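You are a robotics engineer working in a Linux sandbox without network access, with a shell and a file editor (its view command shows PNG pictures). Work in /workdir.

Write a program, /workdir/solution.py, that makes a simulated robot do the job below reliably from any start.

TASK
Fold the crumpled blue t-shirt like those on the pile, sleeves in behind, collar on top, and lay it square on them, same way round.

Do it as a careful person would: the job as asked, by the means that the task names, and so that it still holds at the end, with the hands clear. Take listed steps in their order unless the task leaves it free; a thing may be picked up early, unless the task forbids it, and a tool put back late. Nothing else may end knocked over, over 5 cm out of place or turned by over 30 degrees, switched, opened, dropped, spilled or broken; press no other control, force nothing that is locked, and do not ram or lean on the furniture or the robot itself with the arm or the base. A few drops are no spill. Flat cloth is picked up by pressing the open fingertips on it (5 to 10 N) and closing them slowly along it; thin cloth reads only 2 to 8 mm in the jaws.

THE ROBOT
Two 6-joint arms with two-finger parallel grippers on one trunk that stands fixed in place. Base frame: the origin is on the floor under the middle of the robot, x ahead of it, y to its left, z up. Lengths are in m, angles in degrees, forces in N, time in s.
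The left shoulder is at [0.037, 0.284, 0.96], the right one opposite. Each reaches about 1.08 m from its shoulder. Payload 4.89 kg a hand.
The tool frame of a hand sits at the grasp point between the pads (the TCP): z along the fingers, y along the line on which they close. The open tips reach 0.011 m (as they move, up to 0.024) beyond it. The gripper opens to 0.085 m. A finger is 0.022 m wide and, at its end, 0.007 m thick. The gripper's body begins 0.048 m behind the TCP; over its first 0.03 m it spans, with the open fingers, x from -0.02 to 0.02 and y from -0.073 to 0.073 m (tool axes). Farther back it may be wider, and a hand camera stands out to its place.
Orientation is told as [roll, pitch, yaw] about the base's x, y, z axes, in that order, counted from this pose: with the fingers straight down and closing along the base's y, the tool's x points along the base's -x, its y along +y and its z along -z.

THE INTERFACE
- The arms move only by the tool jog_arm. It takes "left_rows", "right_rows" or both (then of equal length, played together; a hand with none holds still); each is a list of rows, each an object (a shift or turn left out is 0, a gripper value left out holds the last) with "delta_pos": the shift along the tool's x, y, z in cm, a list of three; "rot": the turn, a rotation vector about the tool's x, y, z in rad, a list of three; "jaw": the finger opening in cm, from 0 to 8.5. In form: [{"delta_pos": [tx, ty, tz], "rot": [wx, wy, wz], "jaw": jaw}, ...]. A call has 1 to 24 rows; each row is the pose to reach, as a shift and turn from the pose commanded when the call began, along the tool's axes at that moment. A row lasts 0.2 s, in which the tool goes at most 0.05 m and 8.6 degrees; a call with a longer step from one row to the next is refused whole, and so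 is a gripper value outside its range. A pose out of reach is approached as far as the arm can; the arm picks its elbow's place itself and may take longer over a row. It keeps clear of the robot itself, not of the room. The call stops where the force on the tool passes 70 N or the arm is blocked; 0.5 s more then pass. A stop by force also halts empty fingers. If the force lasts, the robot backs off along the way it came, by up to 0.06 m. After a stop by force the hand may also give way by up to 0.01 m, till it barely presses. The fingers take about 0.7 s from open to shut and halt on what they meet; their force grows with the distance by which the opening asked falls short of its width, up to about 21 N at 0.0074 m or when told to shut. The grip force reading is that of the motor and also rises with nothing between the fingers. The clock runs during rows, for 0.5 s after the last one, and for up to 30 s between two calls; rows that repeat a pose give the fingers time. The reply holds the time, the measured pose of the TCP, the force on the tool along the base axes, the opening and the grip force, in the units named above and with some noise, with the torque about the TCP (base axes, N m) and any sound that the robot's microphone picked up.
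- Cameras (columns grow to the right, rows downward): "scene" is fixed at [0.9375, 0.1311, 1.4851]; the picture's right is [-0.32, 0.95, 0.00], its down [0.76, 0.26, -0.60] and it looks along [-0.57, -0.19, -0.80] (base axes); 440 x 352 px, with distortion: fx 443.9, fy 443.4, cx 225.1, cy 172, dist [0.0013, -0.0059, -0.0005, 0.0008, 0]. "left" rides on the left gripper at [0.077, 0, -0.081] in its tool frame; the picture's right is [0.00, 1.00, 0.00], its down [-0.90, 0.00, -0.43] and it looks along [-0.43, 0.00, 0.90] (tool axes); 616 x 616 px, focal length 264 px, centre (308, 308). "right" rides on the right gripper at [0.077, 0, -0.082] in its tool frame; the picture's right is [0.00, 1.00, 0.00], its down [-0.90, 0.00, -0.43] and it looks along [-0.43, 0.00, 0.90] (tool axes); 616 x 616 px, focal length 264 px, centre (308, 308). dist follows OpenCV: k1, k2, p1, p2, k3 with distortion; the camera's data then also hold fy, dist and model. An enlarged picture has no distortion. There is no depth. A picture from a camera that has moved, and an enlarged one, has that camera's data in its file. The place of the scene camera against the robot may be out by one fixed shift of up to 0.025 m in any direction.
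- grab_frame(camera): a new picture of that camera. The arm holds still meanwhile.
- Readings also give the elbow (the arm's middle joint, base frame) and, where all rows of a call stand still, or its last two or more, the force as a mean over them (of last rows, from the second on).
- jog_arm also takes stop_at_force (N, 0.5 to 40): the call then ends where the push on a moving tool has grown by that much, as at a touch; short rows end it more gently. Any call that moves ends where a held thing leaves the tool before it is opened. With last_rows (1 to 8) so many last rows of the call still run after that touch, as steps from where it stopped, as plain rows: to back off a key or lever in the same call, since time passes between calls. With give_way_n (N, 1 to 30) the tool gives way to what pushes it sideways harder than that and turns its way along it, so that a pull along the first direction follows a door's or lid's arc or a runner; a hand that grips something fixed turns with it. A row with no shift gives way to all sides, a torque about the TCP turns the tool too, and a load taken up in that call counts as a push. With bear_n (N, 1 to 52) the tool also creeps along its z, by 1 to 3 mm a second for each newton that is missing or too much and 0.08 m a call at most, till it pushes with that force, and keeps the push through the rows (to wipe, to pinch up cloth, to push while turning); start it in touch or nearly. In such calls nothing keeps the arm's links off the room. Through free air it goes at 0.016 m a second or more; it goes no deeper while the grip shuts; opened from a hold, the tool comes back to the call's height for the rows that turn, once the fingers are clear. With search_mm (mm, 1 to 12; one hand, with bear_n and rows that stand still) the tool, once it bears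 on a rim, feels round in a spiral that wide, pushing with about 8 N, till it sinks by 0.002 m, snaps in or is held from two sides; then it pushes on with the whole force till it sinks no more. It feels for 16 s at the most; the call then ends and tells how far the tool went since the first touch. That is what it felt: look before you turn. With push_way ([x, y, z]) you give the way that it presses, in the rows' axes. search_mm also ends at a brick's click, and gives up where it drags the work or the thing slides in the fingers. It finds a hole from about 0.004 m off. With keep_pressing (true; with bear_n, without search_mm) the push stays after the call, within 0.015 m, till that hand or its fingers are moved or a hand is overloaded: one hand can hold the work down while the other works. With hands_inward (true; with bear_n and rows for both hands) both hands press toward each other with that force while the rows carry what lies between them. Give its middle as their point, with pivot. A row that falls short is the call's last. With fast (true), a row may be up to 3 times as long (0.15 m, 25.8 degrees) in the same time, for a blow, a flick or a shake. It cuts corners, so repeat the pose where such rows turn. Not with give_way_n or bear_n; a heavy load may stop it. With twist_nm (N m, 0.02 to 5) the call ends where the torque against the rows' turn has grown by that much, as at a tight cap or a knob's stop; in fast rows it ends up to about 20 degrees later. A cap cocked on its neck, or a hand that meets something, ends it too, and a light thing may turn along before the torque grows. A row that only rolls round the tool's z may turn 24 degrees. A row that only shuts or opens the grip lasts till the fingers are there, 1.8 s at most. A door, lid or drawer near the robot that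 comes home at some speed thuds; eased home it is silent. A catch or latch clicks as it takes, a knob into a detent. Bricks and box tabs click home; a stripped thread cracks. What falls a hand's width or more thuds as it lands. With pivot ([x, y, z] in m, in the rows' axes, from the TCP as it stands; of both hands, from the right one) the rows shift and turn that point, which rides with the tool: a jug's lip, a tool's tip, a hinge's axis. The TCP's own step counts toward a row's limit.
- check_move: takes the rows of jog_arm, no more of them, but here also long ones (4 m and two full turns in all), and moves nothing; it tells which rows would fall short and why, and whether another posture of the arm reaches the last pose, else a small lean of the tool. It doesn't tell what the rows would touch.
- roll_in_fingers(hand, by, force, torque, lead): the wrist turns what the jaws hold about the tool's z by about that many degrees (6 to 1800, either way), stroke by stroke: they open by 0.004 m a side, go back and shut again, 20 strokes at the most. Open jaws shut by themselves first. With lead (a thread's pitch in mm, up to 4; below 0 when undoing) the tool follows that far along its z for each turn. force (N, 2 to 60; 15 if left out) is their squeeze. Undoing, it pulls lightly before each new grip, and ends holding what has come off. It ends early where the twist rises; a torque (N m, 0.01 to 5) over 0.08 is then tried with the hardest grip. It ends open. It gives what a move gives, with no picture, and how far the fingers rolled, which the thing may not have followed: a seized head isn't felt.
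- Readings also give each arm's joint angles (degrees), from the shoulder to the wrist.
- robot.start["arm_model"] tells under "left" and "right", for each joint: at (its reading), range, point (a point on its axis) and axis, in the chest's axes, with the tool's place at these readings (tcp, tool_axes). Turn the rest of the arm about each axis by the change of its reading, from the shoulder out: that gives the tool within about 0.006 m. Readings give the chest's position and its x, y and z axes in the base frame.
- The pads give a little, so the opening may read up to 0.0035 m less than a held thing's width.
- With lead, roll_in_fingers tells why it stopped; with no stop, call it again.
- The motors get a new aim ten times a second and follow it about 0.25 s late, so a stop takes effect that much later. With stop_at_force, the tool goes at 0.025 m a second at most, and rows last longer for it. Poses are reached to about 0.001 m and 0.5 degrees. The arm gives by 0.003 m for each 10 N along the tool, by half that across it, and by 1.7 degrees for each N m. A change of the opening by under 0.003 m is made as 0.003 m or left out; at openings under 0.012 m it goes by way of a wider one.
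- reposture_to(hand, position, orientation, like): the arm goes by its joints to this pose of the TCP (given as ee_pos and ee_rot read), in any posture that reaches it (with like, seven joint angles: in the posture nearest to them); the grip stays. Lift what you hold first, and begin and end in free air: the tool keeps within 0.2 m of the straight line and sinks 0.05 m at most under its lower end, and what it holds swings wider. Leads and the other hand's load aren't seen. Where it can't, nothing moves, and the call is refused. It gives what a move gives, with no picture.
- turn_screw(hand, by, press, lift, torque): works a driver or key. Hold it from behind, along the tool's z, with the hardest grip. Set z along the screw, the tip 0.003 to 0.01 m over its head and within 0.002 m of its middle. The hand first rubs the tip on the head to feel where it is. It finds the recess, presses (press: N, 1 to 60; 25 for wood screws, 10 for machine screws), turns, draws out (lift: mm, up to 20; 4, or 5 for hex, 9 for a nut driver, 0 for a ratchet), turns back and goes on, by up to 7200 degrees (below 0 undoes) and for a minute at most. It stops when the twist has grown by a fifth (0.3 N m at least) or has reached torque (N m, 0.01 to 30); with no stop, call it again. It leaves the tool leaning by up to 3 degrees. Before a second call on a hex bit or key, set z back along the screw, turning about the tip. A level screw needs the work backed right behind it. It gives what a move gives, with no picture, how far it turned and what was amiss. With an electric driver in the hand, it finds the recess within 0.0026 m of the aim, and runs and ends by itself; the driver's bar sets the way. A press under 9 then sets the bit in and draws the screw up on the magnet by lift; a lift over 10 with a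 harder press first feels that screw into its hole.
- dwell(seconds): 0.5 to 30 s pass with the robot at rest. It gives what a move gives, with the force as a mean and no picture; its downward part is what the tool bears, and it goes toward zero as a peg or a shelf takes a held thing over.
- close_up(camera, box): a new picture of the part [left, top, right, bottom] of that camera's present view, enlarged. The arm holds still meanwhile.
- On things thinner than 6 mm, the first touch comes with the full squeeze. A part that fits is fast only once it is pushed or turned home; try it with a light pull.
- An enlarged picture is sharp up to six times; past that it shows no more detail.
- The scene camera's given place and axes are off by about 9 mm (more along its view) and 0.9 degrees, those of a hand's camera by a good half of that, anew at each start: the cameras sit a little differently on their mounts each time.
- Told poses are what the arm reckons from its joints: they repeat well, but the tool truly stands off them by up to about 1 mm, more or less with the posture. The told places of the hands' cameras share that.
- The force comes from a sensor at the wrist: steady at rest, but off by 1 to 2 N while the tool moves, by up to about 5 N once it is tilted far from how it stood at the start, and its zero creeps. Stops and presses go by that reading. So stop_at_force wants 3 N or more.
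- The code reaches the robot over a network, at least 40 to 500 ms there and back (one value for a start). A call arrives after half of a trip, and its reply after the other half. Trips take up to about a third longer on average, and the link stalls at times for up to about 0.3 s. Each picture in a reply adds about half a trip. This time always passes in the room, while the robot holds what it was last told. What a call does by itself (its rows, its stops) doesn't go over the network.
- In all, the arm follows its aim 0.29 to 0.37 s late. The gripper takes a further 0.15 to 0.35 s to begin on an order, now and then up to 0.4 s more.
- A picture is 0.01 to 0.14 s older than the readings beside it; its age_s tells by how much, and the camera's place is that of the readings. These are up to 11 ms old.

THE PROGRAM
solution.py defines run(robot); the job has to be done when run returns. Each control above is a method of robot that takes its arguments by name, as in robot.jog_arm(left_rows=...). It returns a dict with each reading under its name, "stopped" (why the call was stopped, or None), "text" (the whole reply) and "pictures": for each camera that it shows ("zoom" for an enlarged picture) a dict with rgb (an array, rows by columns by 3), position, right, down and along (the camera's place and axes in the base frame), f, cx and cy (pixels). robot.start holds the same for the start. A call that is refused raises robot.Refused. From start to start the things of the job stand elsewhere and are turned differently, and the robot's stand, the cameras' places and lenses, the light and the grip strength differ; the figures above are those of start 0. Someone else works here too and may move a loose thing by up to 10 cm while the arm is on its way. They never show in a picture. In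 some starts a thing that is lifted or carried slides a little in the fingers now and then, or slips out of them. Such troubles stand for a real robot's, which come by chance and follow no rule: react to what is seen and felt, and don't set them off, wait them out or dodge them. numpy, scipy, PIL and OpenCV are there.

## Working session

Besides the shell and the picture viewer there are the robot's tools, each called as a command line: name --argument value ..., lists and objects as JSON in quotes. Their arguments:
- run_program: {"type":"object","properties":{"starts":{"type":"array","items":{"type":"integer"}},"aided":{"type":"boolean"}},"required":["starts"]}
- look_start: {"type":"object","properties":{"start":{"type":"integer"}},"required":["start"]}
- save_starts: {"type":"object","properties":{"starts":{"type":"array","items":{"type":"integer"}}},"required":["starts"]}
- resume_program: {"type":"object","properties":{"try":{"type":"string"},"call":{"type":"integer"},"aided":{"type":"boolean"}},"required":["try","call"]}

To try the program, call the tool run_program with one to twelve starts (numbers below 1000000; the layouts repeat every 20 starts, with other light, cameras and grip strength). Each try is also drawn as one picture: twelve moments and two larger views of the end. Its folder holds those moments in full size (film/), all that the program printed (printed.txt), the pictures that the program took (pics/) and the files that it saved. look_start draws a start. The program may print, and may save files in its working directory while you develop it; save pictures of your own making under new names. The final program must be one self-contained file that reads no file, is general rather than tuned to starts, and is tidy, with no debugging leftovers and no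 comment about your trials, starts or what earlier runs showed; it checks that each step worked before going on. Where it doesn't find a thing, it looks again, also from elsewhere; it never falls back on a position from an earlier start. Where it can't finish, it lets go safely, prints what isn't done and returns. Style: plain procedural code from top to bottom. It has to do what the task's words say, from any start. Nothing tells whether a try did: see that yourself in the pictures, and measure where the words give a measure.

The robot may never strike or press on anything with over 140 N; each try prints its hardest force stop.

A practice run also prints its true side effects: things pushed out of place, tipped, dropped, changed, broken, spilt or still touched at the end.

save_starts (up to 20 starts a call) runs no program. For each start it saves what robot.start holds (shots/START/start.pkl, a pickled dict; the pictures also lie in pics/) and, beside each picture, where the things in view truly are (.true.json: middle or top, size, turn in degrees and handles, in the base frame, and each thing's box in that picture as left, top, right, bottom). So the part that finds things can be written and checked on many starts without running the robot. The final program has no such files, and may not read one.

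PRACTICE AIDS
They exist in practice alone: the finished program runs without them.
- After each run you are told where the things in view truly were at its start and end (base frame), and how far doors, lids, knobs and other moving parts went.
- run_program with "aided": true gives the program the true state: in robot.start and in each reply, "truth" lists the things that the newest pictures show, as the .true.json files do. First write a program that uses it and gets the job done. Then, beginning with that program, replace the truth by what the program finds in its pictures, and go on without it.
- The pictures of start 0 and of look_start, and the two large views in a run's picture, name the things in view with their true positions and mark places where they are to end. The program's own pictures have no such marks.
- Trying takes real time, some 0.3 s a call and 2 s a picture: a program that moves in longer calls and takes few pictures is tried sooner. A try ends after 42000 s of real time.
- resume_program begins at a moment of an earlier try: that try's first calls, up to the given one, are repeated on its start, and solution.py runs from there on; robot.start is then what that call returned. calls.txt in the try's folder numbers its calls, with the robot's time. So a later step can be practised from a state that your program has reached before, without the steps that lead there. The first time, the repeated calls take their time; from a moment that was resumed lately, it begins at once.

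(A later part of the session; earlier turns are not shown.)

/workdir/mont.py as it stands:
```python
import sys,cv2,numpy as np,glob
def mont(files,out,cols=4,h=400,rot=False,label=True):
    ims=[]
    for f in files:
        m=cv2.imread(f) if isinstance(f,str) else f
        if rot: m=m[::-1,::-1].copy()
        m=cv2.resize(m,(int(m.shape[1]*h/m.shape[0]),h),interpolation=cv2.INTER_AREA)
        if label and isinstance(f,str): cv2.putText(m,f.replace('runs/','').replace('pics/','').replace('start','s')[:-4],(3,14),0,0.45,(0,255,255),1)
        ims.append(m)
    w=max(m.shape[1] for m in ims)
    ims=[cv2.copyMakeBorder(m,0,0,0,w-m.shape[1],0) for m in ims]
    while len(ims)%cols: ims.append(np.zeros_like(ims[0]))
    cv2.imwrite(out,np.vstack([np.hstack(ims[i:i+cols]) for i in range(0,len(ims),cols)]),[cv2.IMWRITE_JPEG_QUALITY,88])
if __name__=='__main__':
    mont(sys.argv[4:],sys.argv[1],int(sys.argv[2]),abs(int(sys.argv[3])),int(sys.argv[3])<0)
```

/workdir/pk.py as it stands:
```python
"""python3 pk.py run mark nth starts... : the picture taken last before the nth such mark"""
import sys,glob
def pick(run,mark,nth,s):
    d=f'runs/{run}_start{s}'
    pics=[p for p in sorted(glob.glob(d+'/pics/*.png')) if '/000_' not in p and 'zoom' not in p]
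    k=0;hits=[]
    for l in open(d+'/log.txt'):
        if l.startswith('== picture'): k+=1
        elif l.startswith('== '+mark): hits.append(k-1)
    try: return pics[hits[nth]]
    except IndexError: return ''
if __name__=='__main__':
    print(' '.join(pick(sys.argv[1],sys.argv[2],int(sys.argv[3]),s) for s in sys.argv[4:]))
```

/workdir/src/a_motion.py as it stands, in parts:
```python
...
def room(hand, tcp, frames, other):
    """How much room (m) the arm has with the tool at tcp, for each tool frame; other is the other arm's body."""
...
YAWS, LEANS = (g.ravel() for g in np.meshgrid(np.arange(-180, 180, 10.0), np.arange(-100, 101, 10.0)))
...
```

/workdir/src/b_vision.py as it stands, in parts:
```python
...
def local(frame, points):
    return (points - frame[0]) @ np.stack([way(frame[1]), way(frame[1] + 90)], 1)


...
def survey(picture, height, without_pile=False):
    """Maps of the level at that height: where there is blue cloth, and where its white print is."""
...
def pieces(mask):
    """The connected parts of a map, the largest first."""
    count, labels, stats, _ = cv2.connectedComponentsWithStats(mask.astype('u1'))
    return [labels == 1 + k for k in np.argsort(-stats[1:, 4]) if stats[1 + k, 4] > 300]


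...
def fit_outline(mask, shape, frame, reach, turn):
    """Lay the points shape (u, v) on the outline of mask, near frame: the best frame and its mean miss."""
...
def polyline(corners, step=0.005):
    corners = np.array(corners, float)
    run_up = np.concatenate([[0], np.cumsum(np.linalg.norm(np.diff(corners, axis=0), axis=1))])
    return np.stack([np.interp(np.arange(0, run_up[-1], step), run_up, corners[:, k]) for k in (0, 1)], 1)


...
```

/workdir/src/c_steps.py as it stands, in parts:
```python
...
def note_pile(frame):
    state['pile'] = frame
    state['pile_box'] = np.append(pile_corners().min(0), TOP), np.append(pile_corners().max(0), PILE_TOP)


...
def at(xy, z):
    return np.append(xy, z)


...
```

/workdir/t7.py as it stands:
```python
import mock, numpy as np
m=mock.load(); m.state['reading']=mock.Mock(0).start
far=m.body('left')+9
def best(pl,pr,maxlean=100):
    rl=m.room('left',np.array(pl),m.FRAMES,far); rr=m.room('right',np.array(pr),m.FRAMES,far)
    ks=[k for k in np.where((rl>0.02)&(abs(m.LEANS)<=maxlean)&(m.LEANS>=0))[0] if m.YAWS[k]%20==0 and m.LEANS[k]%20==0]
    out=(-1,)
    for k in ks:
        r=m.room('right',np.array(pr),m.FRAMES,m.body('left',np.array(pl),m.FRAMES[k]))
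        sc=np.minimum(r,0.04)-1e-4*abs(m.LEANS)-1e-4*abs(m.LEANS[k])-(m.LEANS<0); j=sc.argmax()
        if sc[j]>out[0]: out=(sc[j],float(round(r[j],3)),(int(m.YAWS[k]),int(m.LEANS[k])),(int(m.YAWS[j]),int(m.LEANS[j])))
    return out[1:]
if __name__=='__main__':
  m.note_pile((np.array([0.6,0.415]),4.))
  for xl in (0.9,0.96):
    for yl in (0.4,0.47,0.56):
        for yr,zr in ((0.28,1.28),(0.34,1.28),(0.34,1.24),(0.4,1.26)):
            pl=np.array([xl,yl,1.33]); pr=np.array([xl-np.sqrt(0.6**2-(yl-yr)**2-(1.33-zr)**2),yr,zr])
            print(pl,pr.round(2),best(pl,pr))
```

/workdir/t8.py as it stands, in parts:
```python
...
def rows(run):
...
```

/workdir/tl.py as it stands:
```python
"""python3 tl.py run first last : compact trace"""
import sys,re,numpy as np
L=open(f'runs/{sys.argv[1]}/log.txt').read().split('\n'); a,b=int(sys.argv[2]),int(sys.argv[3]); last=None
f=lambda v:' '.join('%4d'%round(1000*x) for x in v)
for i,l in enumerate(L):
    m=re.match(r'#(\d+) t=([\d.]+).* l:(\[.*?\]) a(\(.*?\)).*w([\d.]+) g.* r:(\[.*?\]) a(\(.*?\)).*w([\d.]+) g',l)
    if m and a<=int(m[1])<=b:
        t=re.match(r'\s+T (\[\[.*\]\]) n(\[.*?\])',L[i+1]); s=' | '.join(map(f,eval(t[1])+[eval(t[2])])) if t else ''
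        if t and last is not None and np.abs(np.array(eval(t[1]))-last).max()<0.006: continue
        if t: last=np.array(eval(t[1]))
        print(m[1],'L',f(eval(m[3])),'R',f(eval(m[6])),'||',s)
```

```bash
cd /workdir && cat > t12.py <<'E'
from t7 import *
from t8 import rows
m.note_pile((np.array([0.6,0.415]),4.))
for x in (0.44,0.47):
  for y in (0.40,0.42,0.44,0.46,0.48):
    r=m.room('right',m.at((x,y),0.805),m.FRAMES,far); s=''
    for yaw in (0,10,20,30,40,50):
        k=np.where((m.YAWS==yaw)&(m.LEANS>=0)&(m.LEANS<=50))[0]; j=k[np.argmax(np.minimum(r[k],0.03)-m.LEANS[k]*1e-5)]; s+=' %d:%d/%.3f'%(yaw,m.LEANS[j],r[j])
    print(x,y,s)
for pl,pr in (((0.82,0.52,1.125),(0.84,0.13,1.125)),((0.82,0.50,1.18),(0.84,0.11,1.18)),((0.80,0.54,1.18),(0.82,0.32,1.18)),((0.71,0.44,0.805),(0.45,0.42,0.805))):
    print(pl,pr,best(pl,pr))
import re
for s in (0,3,4):
    R=rows(f'012_start{s}'); k=[i for i,r in enumerate(R) if any(x.startswith('front') for x in r.get('marks',[]))]
    for i in k:
        t=[x for x in R[i]['marks'] if x.startswith('front')][0]; n=list(map(float,re.findall(r'-?\d+\.\d*',t)))
        print(s,m.local((np.array(n[:2]),n[2]),R[i+1]['C'][:,:2] if i+1<len(R) else R[i]['C'][:,:2]).round(3).tolist())
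E
python3 -W ignore t12.py 2>&1 | tail -30
```

```text
0.44 0.4  0:0/0.035 10:0/0.035 20:0/0.035 30:0/0.035 40:0/0.035 50:0/0.035
0.44 0.42  0:10/0.033 10:10/0.046 20:10/0.058 30:10/0.068 40:10/0.073 50:10/0.073
0.44 0.44  0:30/0.049 10:20/0.051 20:20/0.070 30:10/0.031 40:10/0.038 50:10/0.044
0.44 0.46  0:50/0.032 10:30/0.046 20:20/0.035 30:20/0.054 40:20/0.069 50:20/0.070
0.44 0.48  0:50/-0.007 10:50/0.039 20:30/0.039 30:30/0.065 40:20/0.031 50:20/0.042
0.47 0.4  0:10/0.047 10:10/0.060 20:10/0.071 30:10/0.073 40:10/0.073 50:10/0.073
0.47 0.42  0:20/0.042 10:20/0.067 20:10/0.034 30:10/0.043 40:10/0.051 50:10/0.056
0.47 0.44  0:40/0.047 10:30/0.064 20:20/0.051 30:20/0.069 40:20/0.070 50:20/0.070
0.47 0.46  0:50/0.015 10:40/0.050 20:30/0.057 30:20/0.032 40:20/0.046 50:20/0.056
0.47 0.48  0:50/-0.024 10:50/0.022 20:40/0.049 30:30/0.045 40:30/0.061 50:30/0.057
(0.82, 0.52, 1.125) (0.84, 0.13, 1.125) (0.021, (-180, 0), (-10, 70))
(0.82, 0.5, 1.18) (0.84, 0.11, 1.18) (0.023, (-140, 0), (-20, 70))
(0.8, 0.54, 1.18) (0.82, 0.32, 1.18) (-0.008, (-180, 0), (30, 80))
(0.71, 0.44, 0.805) (0.45, 0.42, 0.805) (0.044, (-140, 0), (20, 10))
Traceback (most recent call last):
  File "/workdir/t12.py", line 14, in <module>
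    R=rows(f'012_start{s}'); k=[i for i,r in enumerate(R) if any(x.startswith('front') for x in r.get('marks',[]))]
  File "/workdir/t8.py", line 3, in rows
    L=open(f'runs/{run}/log.txt').read().split('\n'); out=[]
      ~~~~^^^^^^^^^^^^^^^^^^^^^^^
FileNotFoundError: [Errno 2] No such file or directory: 'runs/012_start0/log.txt'
```

```bash
cd /workdir && sed -i "s#open(f'runs/{run}#open(f'/workdir/runs/{run}#" t8.py && python3 -W ignore t12.py 2>&1 | tail -9
```

```text
0 [[-0.217, 0.164], [-0.23, -0.24], [0.082, -0.239], [0.05, 0.22], [0.208, -0.041]]
0 [[0.237, 0.132], [0.159, -0.167], [0.141, -0.236], [0.173, 0.136], [0.263, -0.04]]
0 [[-0.068, -0.003], [0.031, 0.132], [0.104, 0.029], [0.185, 0.15], [0.248, -0.017]]
3 [[-0.199, 0.196], [-0.232, -0.21], [0.058, -0.235], [0.08, 0.257], [0.185, -0.025]]
3 [[0.231, 0.177], [0.134, -0.227], [0.131, -0.197], [0.141, 0.16], [0.281, -0.03]]
3 [[-0.058, -0.044], [0.011, 0.128], [0.11, 0.045], [0.144, 0.035], [0.272, -0.018]]
4 [[-0.063, 0.063], [-0.091, -0.231], [0.089, -0.191], [0.09, 0.058], [0.233, 0.01]]
4 [[0.227, 0.18], [0.131, -0.222], [0.128, -0.238], [0.168, 0.17], [0.248, -0.04]]
4 [[-0.043, 0.012], [0.038, 0.132], [0.113, 0.022], [0.168, 0.113], [0.229, -0.032]]
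```

```bash
cd /workdir && python3 tl.py 012_start3 84 140; echo; python3 tl.py 012_start4 99 130; echo;  python3 tl.py 012_start0 118 140; python3 mont.py v/a.jpg 3 352 runs/012_start{0,3,4}/pics/1[0-3]*_scene.png; ls runs/012_start3/film
```

```text
84 L  424  521  908 R  291 -160 1081 ||  730  514  781 |  655  105  743 |  650  135  748 |  641  492  792 |  791  310  782
88 L  666  472  808 R  437  450  831 ||  731  514  781 |  655  105  743 |  650  135  748 |  639  493  785 |  789  309  783
98 L  653  504 1298 R  430  485 1299 ||  409  531  966 |  487  583  813 |  578  506  802 |  617  556 1139 |  745  502 1122
100 L  670  300 1061 R  445  282 1062 ||  406  339  734 |  495  535  784 |  587  446  780 |  633  340  902 |  741  248  874
102 L  648  553  819 R  423  525  815 ||  413  368  699 |  494  537  784 |  587  446  780 |  620  435  793 |  740  372  796


00_0s.png
01_22s.png
02_42s.png
03_69s.png
04_88s.png
05_110s.png
06_129s.png
07_153s.png
08_184s.png
09_209s.png
10_245s.png
11_264s.png
```

View /workdir/v/a.jpg

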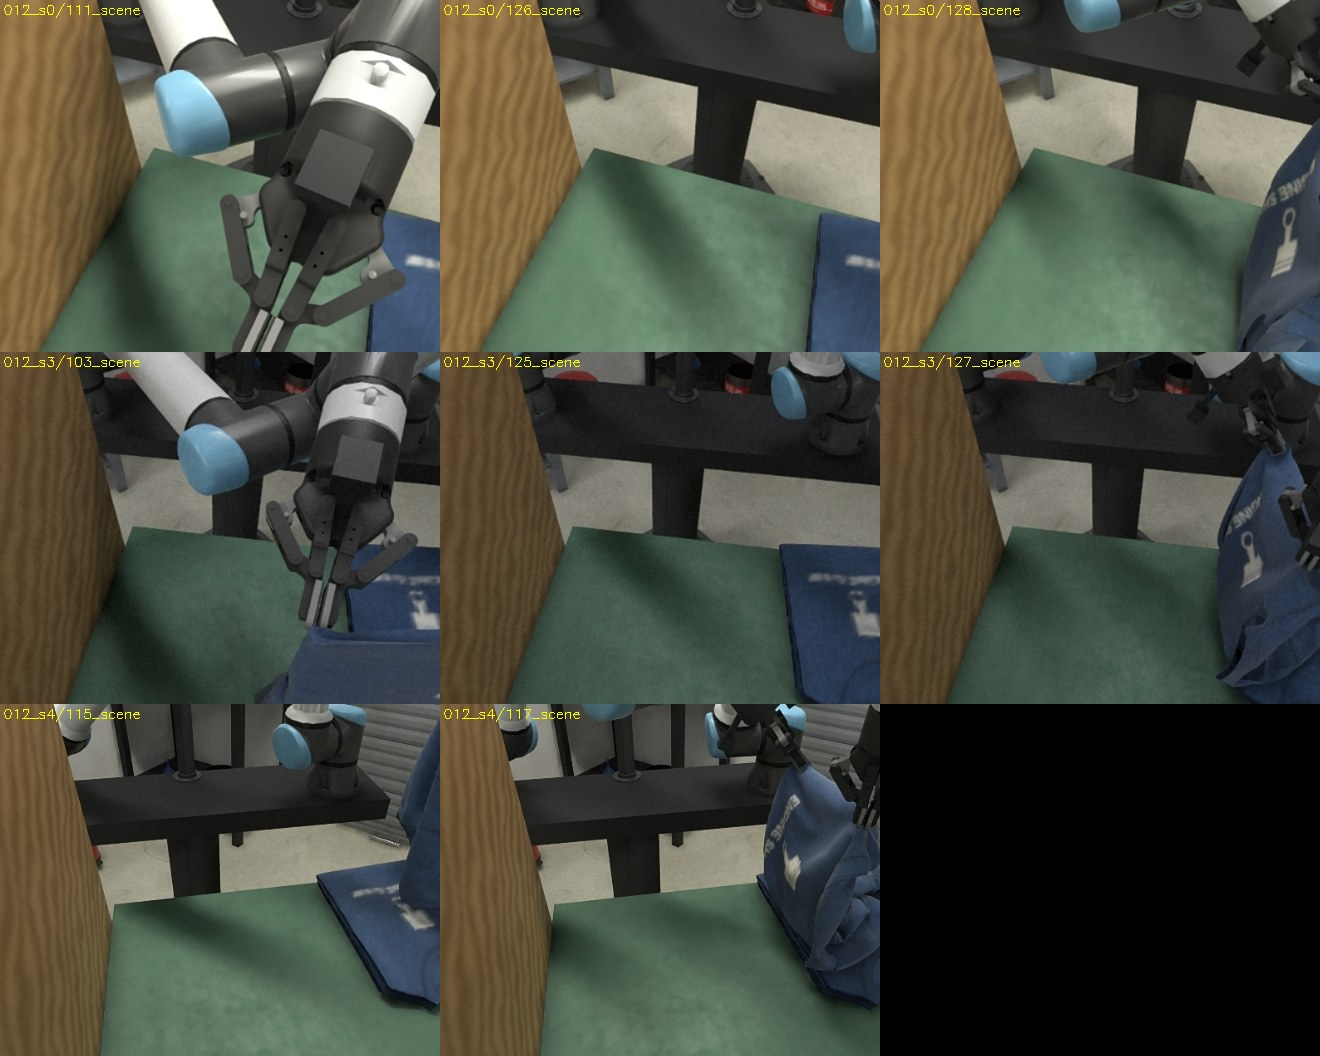

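```bash
cd /workdir && cat plan.py util.py | head -50; cat > t13.py <<'E'
import mock,numpy as np,json,cv2,re,os
from pk import pick
from t8 import rows
def load(f):
    d=json.load(open(f[:-4]+'.json')); p={k:(np.array(v) if isinstance(v,list) else v) for k,v in d.items()}; p['rgb']=cv2.imread(f)[...,::-1]; return p
if __name__=='__main__':
  files=[(r,s,os.path.abspath(pick(r,'shoulder',0,s))) for r in ('011','012') for s in range(12) if pick(r,'shoulder',0,s)]
  m=mock.load(); m.note_pile((np.array([0.598,0.415]),4.))
  NL=m.NECKLINE
  A=m.SHOULDER
  B=m.polyline([(0.02,0.30),(0.13,0.35),(0.213,0.205)]+NL+[(u,-v) for u,v in NL[::-1]]+[(0.213,-0.205)])
  for r,s,f in files:
    cloth,white=m.survey(load(f),0.746,True); cloth=m.pieces(cloth)[0]
    R=rows(f'{r}_start{s}'); i=[i for i,x in enumerate(R) if any(y.startswith('shoulder') for y in x.get('marks',[]))][0]
    C=R[min(i+1,len(R)-1)]['C'][:,:2]; out=''
    for T in (A,B):
        fr,miss=m.fit_outline(cloth,T,(np.array([0.66,-0.06]),48.),0.09,18)
        out+=' | %s %.0f miss %.4f neck %s'%(fr[0].round(3),fr[1],miss,m.local(fr,C[4]).round(3))
    print(r,s,out,(white&cloth).sum())
E
python3 -W ignore t13.py
```

```text
"""python3 plan.py out cols height z files... : plan views (robot's view: +x up, +y left)"""
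import sys, util, cv2, numpy as np, mont
def view(f,z=0.745,x0=0.33,x1=1.17,y0=-0.24,y1=0.56,s=0.0015):
    im=util.rect(util.loadpic(f),z,x0,x1,y0,y1,s)[::-1,::-1,::-1].copy()
    for x in np.arange(0.3,1.3,0.1):
        for y in np.arange(-0.2,1.0,0.1):
            cv2.circle(im,(int((y1-y)/s),int((x1-x)/s)),1,(0,255,255),-1)
        cv2.putText(im,'%.1f'%x,(2,int((x1-x)/s)+4),0,0.4,(0,255,255),1)
    for y in np.arange(-0.2,1.0,0.2): cv2.putText(im,'%.1f'%y,(int((y1-y)/s)-10,im.shape[0]-4),0,0.4,(0,255,255),1)
    cv2.putText(im,f.replace('runs/','').replace('pics/','').replace('start','s')[:-4],(30,18),0,0.6,(0,0,255),2)
    return im
if __name__=='__main__':
    mont.mont([view(f,float(sys.argv[4])) for f in sys.argv[5:]],sys.argv[1],int(sys.argv[2]),int(sys.argv[3]))
import numpy as np, cv2, pickle, json
def proj(p, P):
    d=np.asarray(P,float)-np.asarray(p['position'])
    z=d@np.asarray(p['along']); x=d@np.asarray(p['right'])/z; y=d@np.asarray(p['down'])/z
    if 'dist' in p:
        k1,k2,p1,p2,k3=p['dist']; r2=x*x+y*y; k=1+k1*r2+k2*r2*r2+k3*r2**3
        x,y=x*k+2*p1*x*y+p2*(r2+2*x*x), y*k+p1*(r2+2*y*y)+2*p2*x*y
    return np.stack([p['cx']+p['f']*x,p['cy']+p.get('fy',p['f'])*y],-1),z
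def ray(p,u,v):
    return np.asarray(p['along'])+np.asarray(p['right'])*(u-p['cx'])/p['f']+np.asarray(p['down'])*(v-p['cy'])/p.get('fy',p['f'])
def hit(p,u,v,val,ax=2):
    r=ray(p,u,v); o=np.asarray(p['position']); return o+r*(val-o[ax])/r[ax]
def rect(p,z,x0=0.3,x1=1.3,y0=-0.4,y1=1.1,s=0.002):
    xs=np.arange(x0,x1,s); ys=np.arange(y0,y1,s)
    X,Y=np.meshgrid(xs,ys,indexing='ij')
    uv,d=proj(p,np.stack([X,Y,np.full_like(X,z)],-1))
    uv[d<0.01]=-100
    return cv2.remap(np.ascontiguousarray(p['rgb']),uv[...,0].astype('f4'),uv[...,1].astype('f4'),cv2.INTER_LINEAR)
def grid(im,x0=0.3,y0=-0.4,s=0.002):
    im=im.copy()
    for x in np.arange(-1,2,0.1):
        r=int(round((x-x0)/s))
        if 0<=r<im.shape[0]: cv2.line(im,(0,r),(8,r),(255,255,0),1); cv2.putText(im,'%.1f'%x,(10,r+4),0,0.35,(255,255,0),1)
        c=int(round((x-y0)/s))
        if 0<=c<im.shape[1]: cv2.line(im,(c,0),(c,8),(255,255,0),1); cv2.putText(im,'%.1f'%x,(c-10,20),0,0.35,(255,255,0),1)
        for y in np.arange(-1,2,0.1):
            c=int(round((y-y0)/s))
            if 0<=r<im.shape[0] and 0<=c<im.shape[1]: im[r,c]=(255,255,0)
    return im
def loadpic(path):
    p=json.load(open(path[:-4]+'.json')); p['rgb']=cv2.imread(path)[...,::-1].copy()
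    for k in ('position','right','down','along'): p[k]=np.array(p[k])
    return p
def start(i): return pickle.load(open(f'/workdir/shots/{i}/start.pkl','rb'))
def save(path,rgb): cv2.imwrite(path,np.ascontiguousarray(rgb[...,::-1]))
011 2  | [ 0.671 -0.055] 43 miss 0.0041 neck [0.256 0.004] | [ 0.671 -0.058] 43 miss 0.0078 neck [0.258 0.006] 0
011 3  | [ 0.639 -0.076] 47 miss 0.0043 neck [0.261 0.011] | [ 0.629 -0.077] 49 miss 0.0061 neck [ 0.269 -0.004] 0
011 4  | [ 0.654 -0.058] 43 miss 0.0032 neck [0.25  0.003] | [ 0.653 -0.059] 44 miss 0.0056 neck [ 0.251 -0.003] 0
011 5  | [ 0.608 -0.052] 45 miss 0.0047 neck [0.255 0.006] | [ 0.605 -0.051] 45 miss 0.0085 neck [0.256 0.003] 0
011 6  | [ 0.65  -0.071] 43 miss 0.0054 neck [ 0.249 -0.001] | [ 0.644 -0.076] 37 miss 0.0077 neck [0.256 0.026] 0
011 7  | [ 0.564 -0.104] 46 miss 0.0061 neck [0.258 0.009] | [ 0.564 -0.107] 46 miss 0.0092 neck [0.26  0.009] 0
011 8  | [ 0.636 -0.055] 44 miss 0.0042 neck [ 0.247 -0.001] | [ 0.634 -0.056] 44 miss 0.0061 neck [ 0.249 -0.002] 0
011 9  | [ 0.649 -0.036] 39 miss 0.0070 neck [0.247 0.005] | [ 0.652 -0.038] 38 miss 0.0084 neck [0.246 0.011] 0
011 10  | [ 0.655 -0.082] 46 miss 0.0036 neck [0.261 0.011] | [ 0.659 -0.081] 50 miss 0.0079 neck [ 0.258 -0.009] 0
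011 11  | [ 0.649 -0.066] 42 miss 0.0040 neck [0.255 0.006] | [ 0.652 -0.071] 44 miss 0.0042 neck [0.257 0.003] 0
012 0  | [ 0.657 -0.034] 56 miss 0.0030 neck [ 0.259 -0.008] | [ 0.655 -0.036] 55 miss 0.0060 neck [ 0.262 -0.005] 0
012 2  | [ 0.693 -0.049] 50 miss 0.0038 neck [0.257 0.002] | [ 0.692 -0.05 ] 53 miss 0.0046 neck [ 0.258 -0.012] 0
012 3  | [ 0.652 -0.048] 47 miss 0.0040 neck [0.256 0.003] | [ 0.645 -0.047] 46 miss 0.0071 neck [0.26 0.  ] 0
012 4  | [ 0.691 -0.07 ] 46 miss 0.0039 neck [0.253 0.008] | [ 0.683 -0.071] 49 miss 0.0052 neck [ 0.259 -0.008] 0
012 6  | [ 0.671 -0.077] 47 miss 0.0026 neck [0.251 0.003] | [ 0.672 -0.08 ] 49 miss 0.0045 neck [ 0.253 -0.002] 0
012 7  | [ 0.685 -0.08 ] 52 miss 0.0049 neck [0.271 0.028] | [ 0.686 -0.088] 53 miss 0.0067 neck [0.277 0.031] 0
012 8  | [ 0.714 -0.09 ] 38 miss 0.0061 neck [0.257 0.085] | [ 0.685 -0.07 ] 48 miss 0.0070 neck [0.273 0.003] 0
012 9  | [ 0.679 -0.051] 49 miss 0.0031 neck [ 0.247 -0.005] | [ 0.683 -0.056] 50 miss 0.0043 neck [ 0.248 -0.004] 0
012 10  | [ 0.685 -0.038] 49 miss 0.0042 neck [0.254 0.002] | [ 0.686 -0.039] 49 miss 0.0060 neck [0.255 0.   ] 0
012 11  | [ 0.756 -0.04 ] 54 miss 0.0067 neck [ 0.271 -0.026] | [ 0.756 -0.037] 58 miss 0.0091 neck [ 0.266 -0.047] 0
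```

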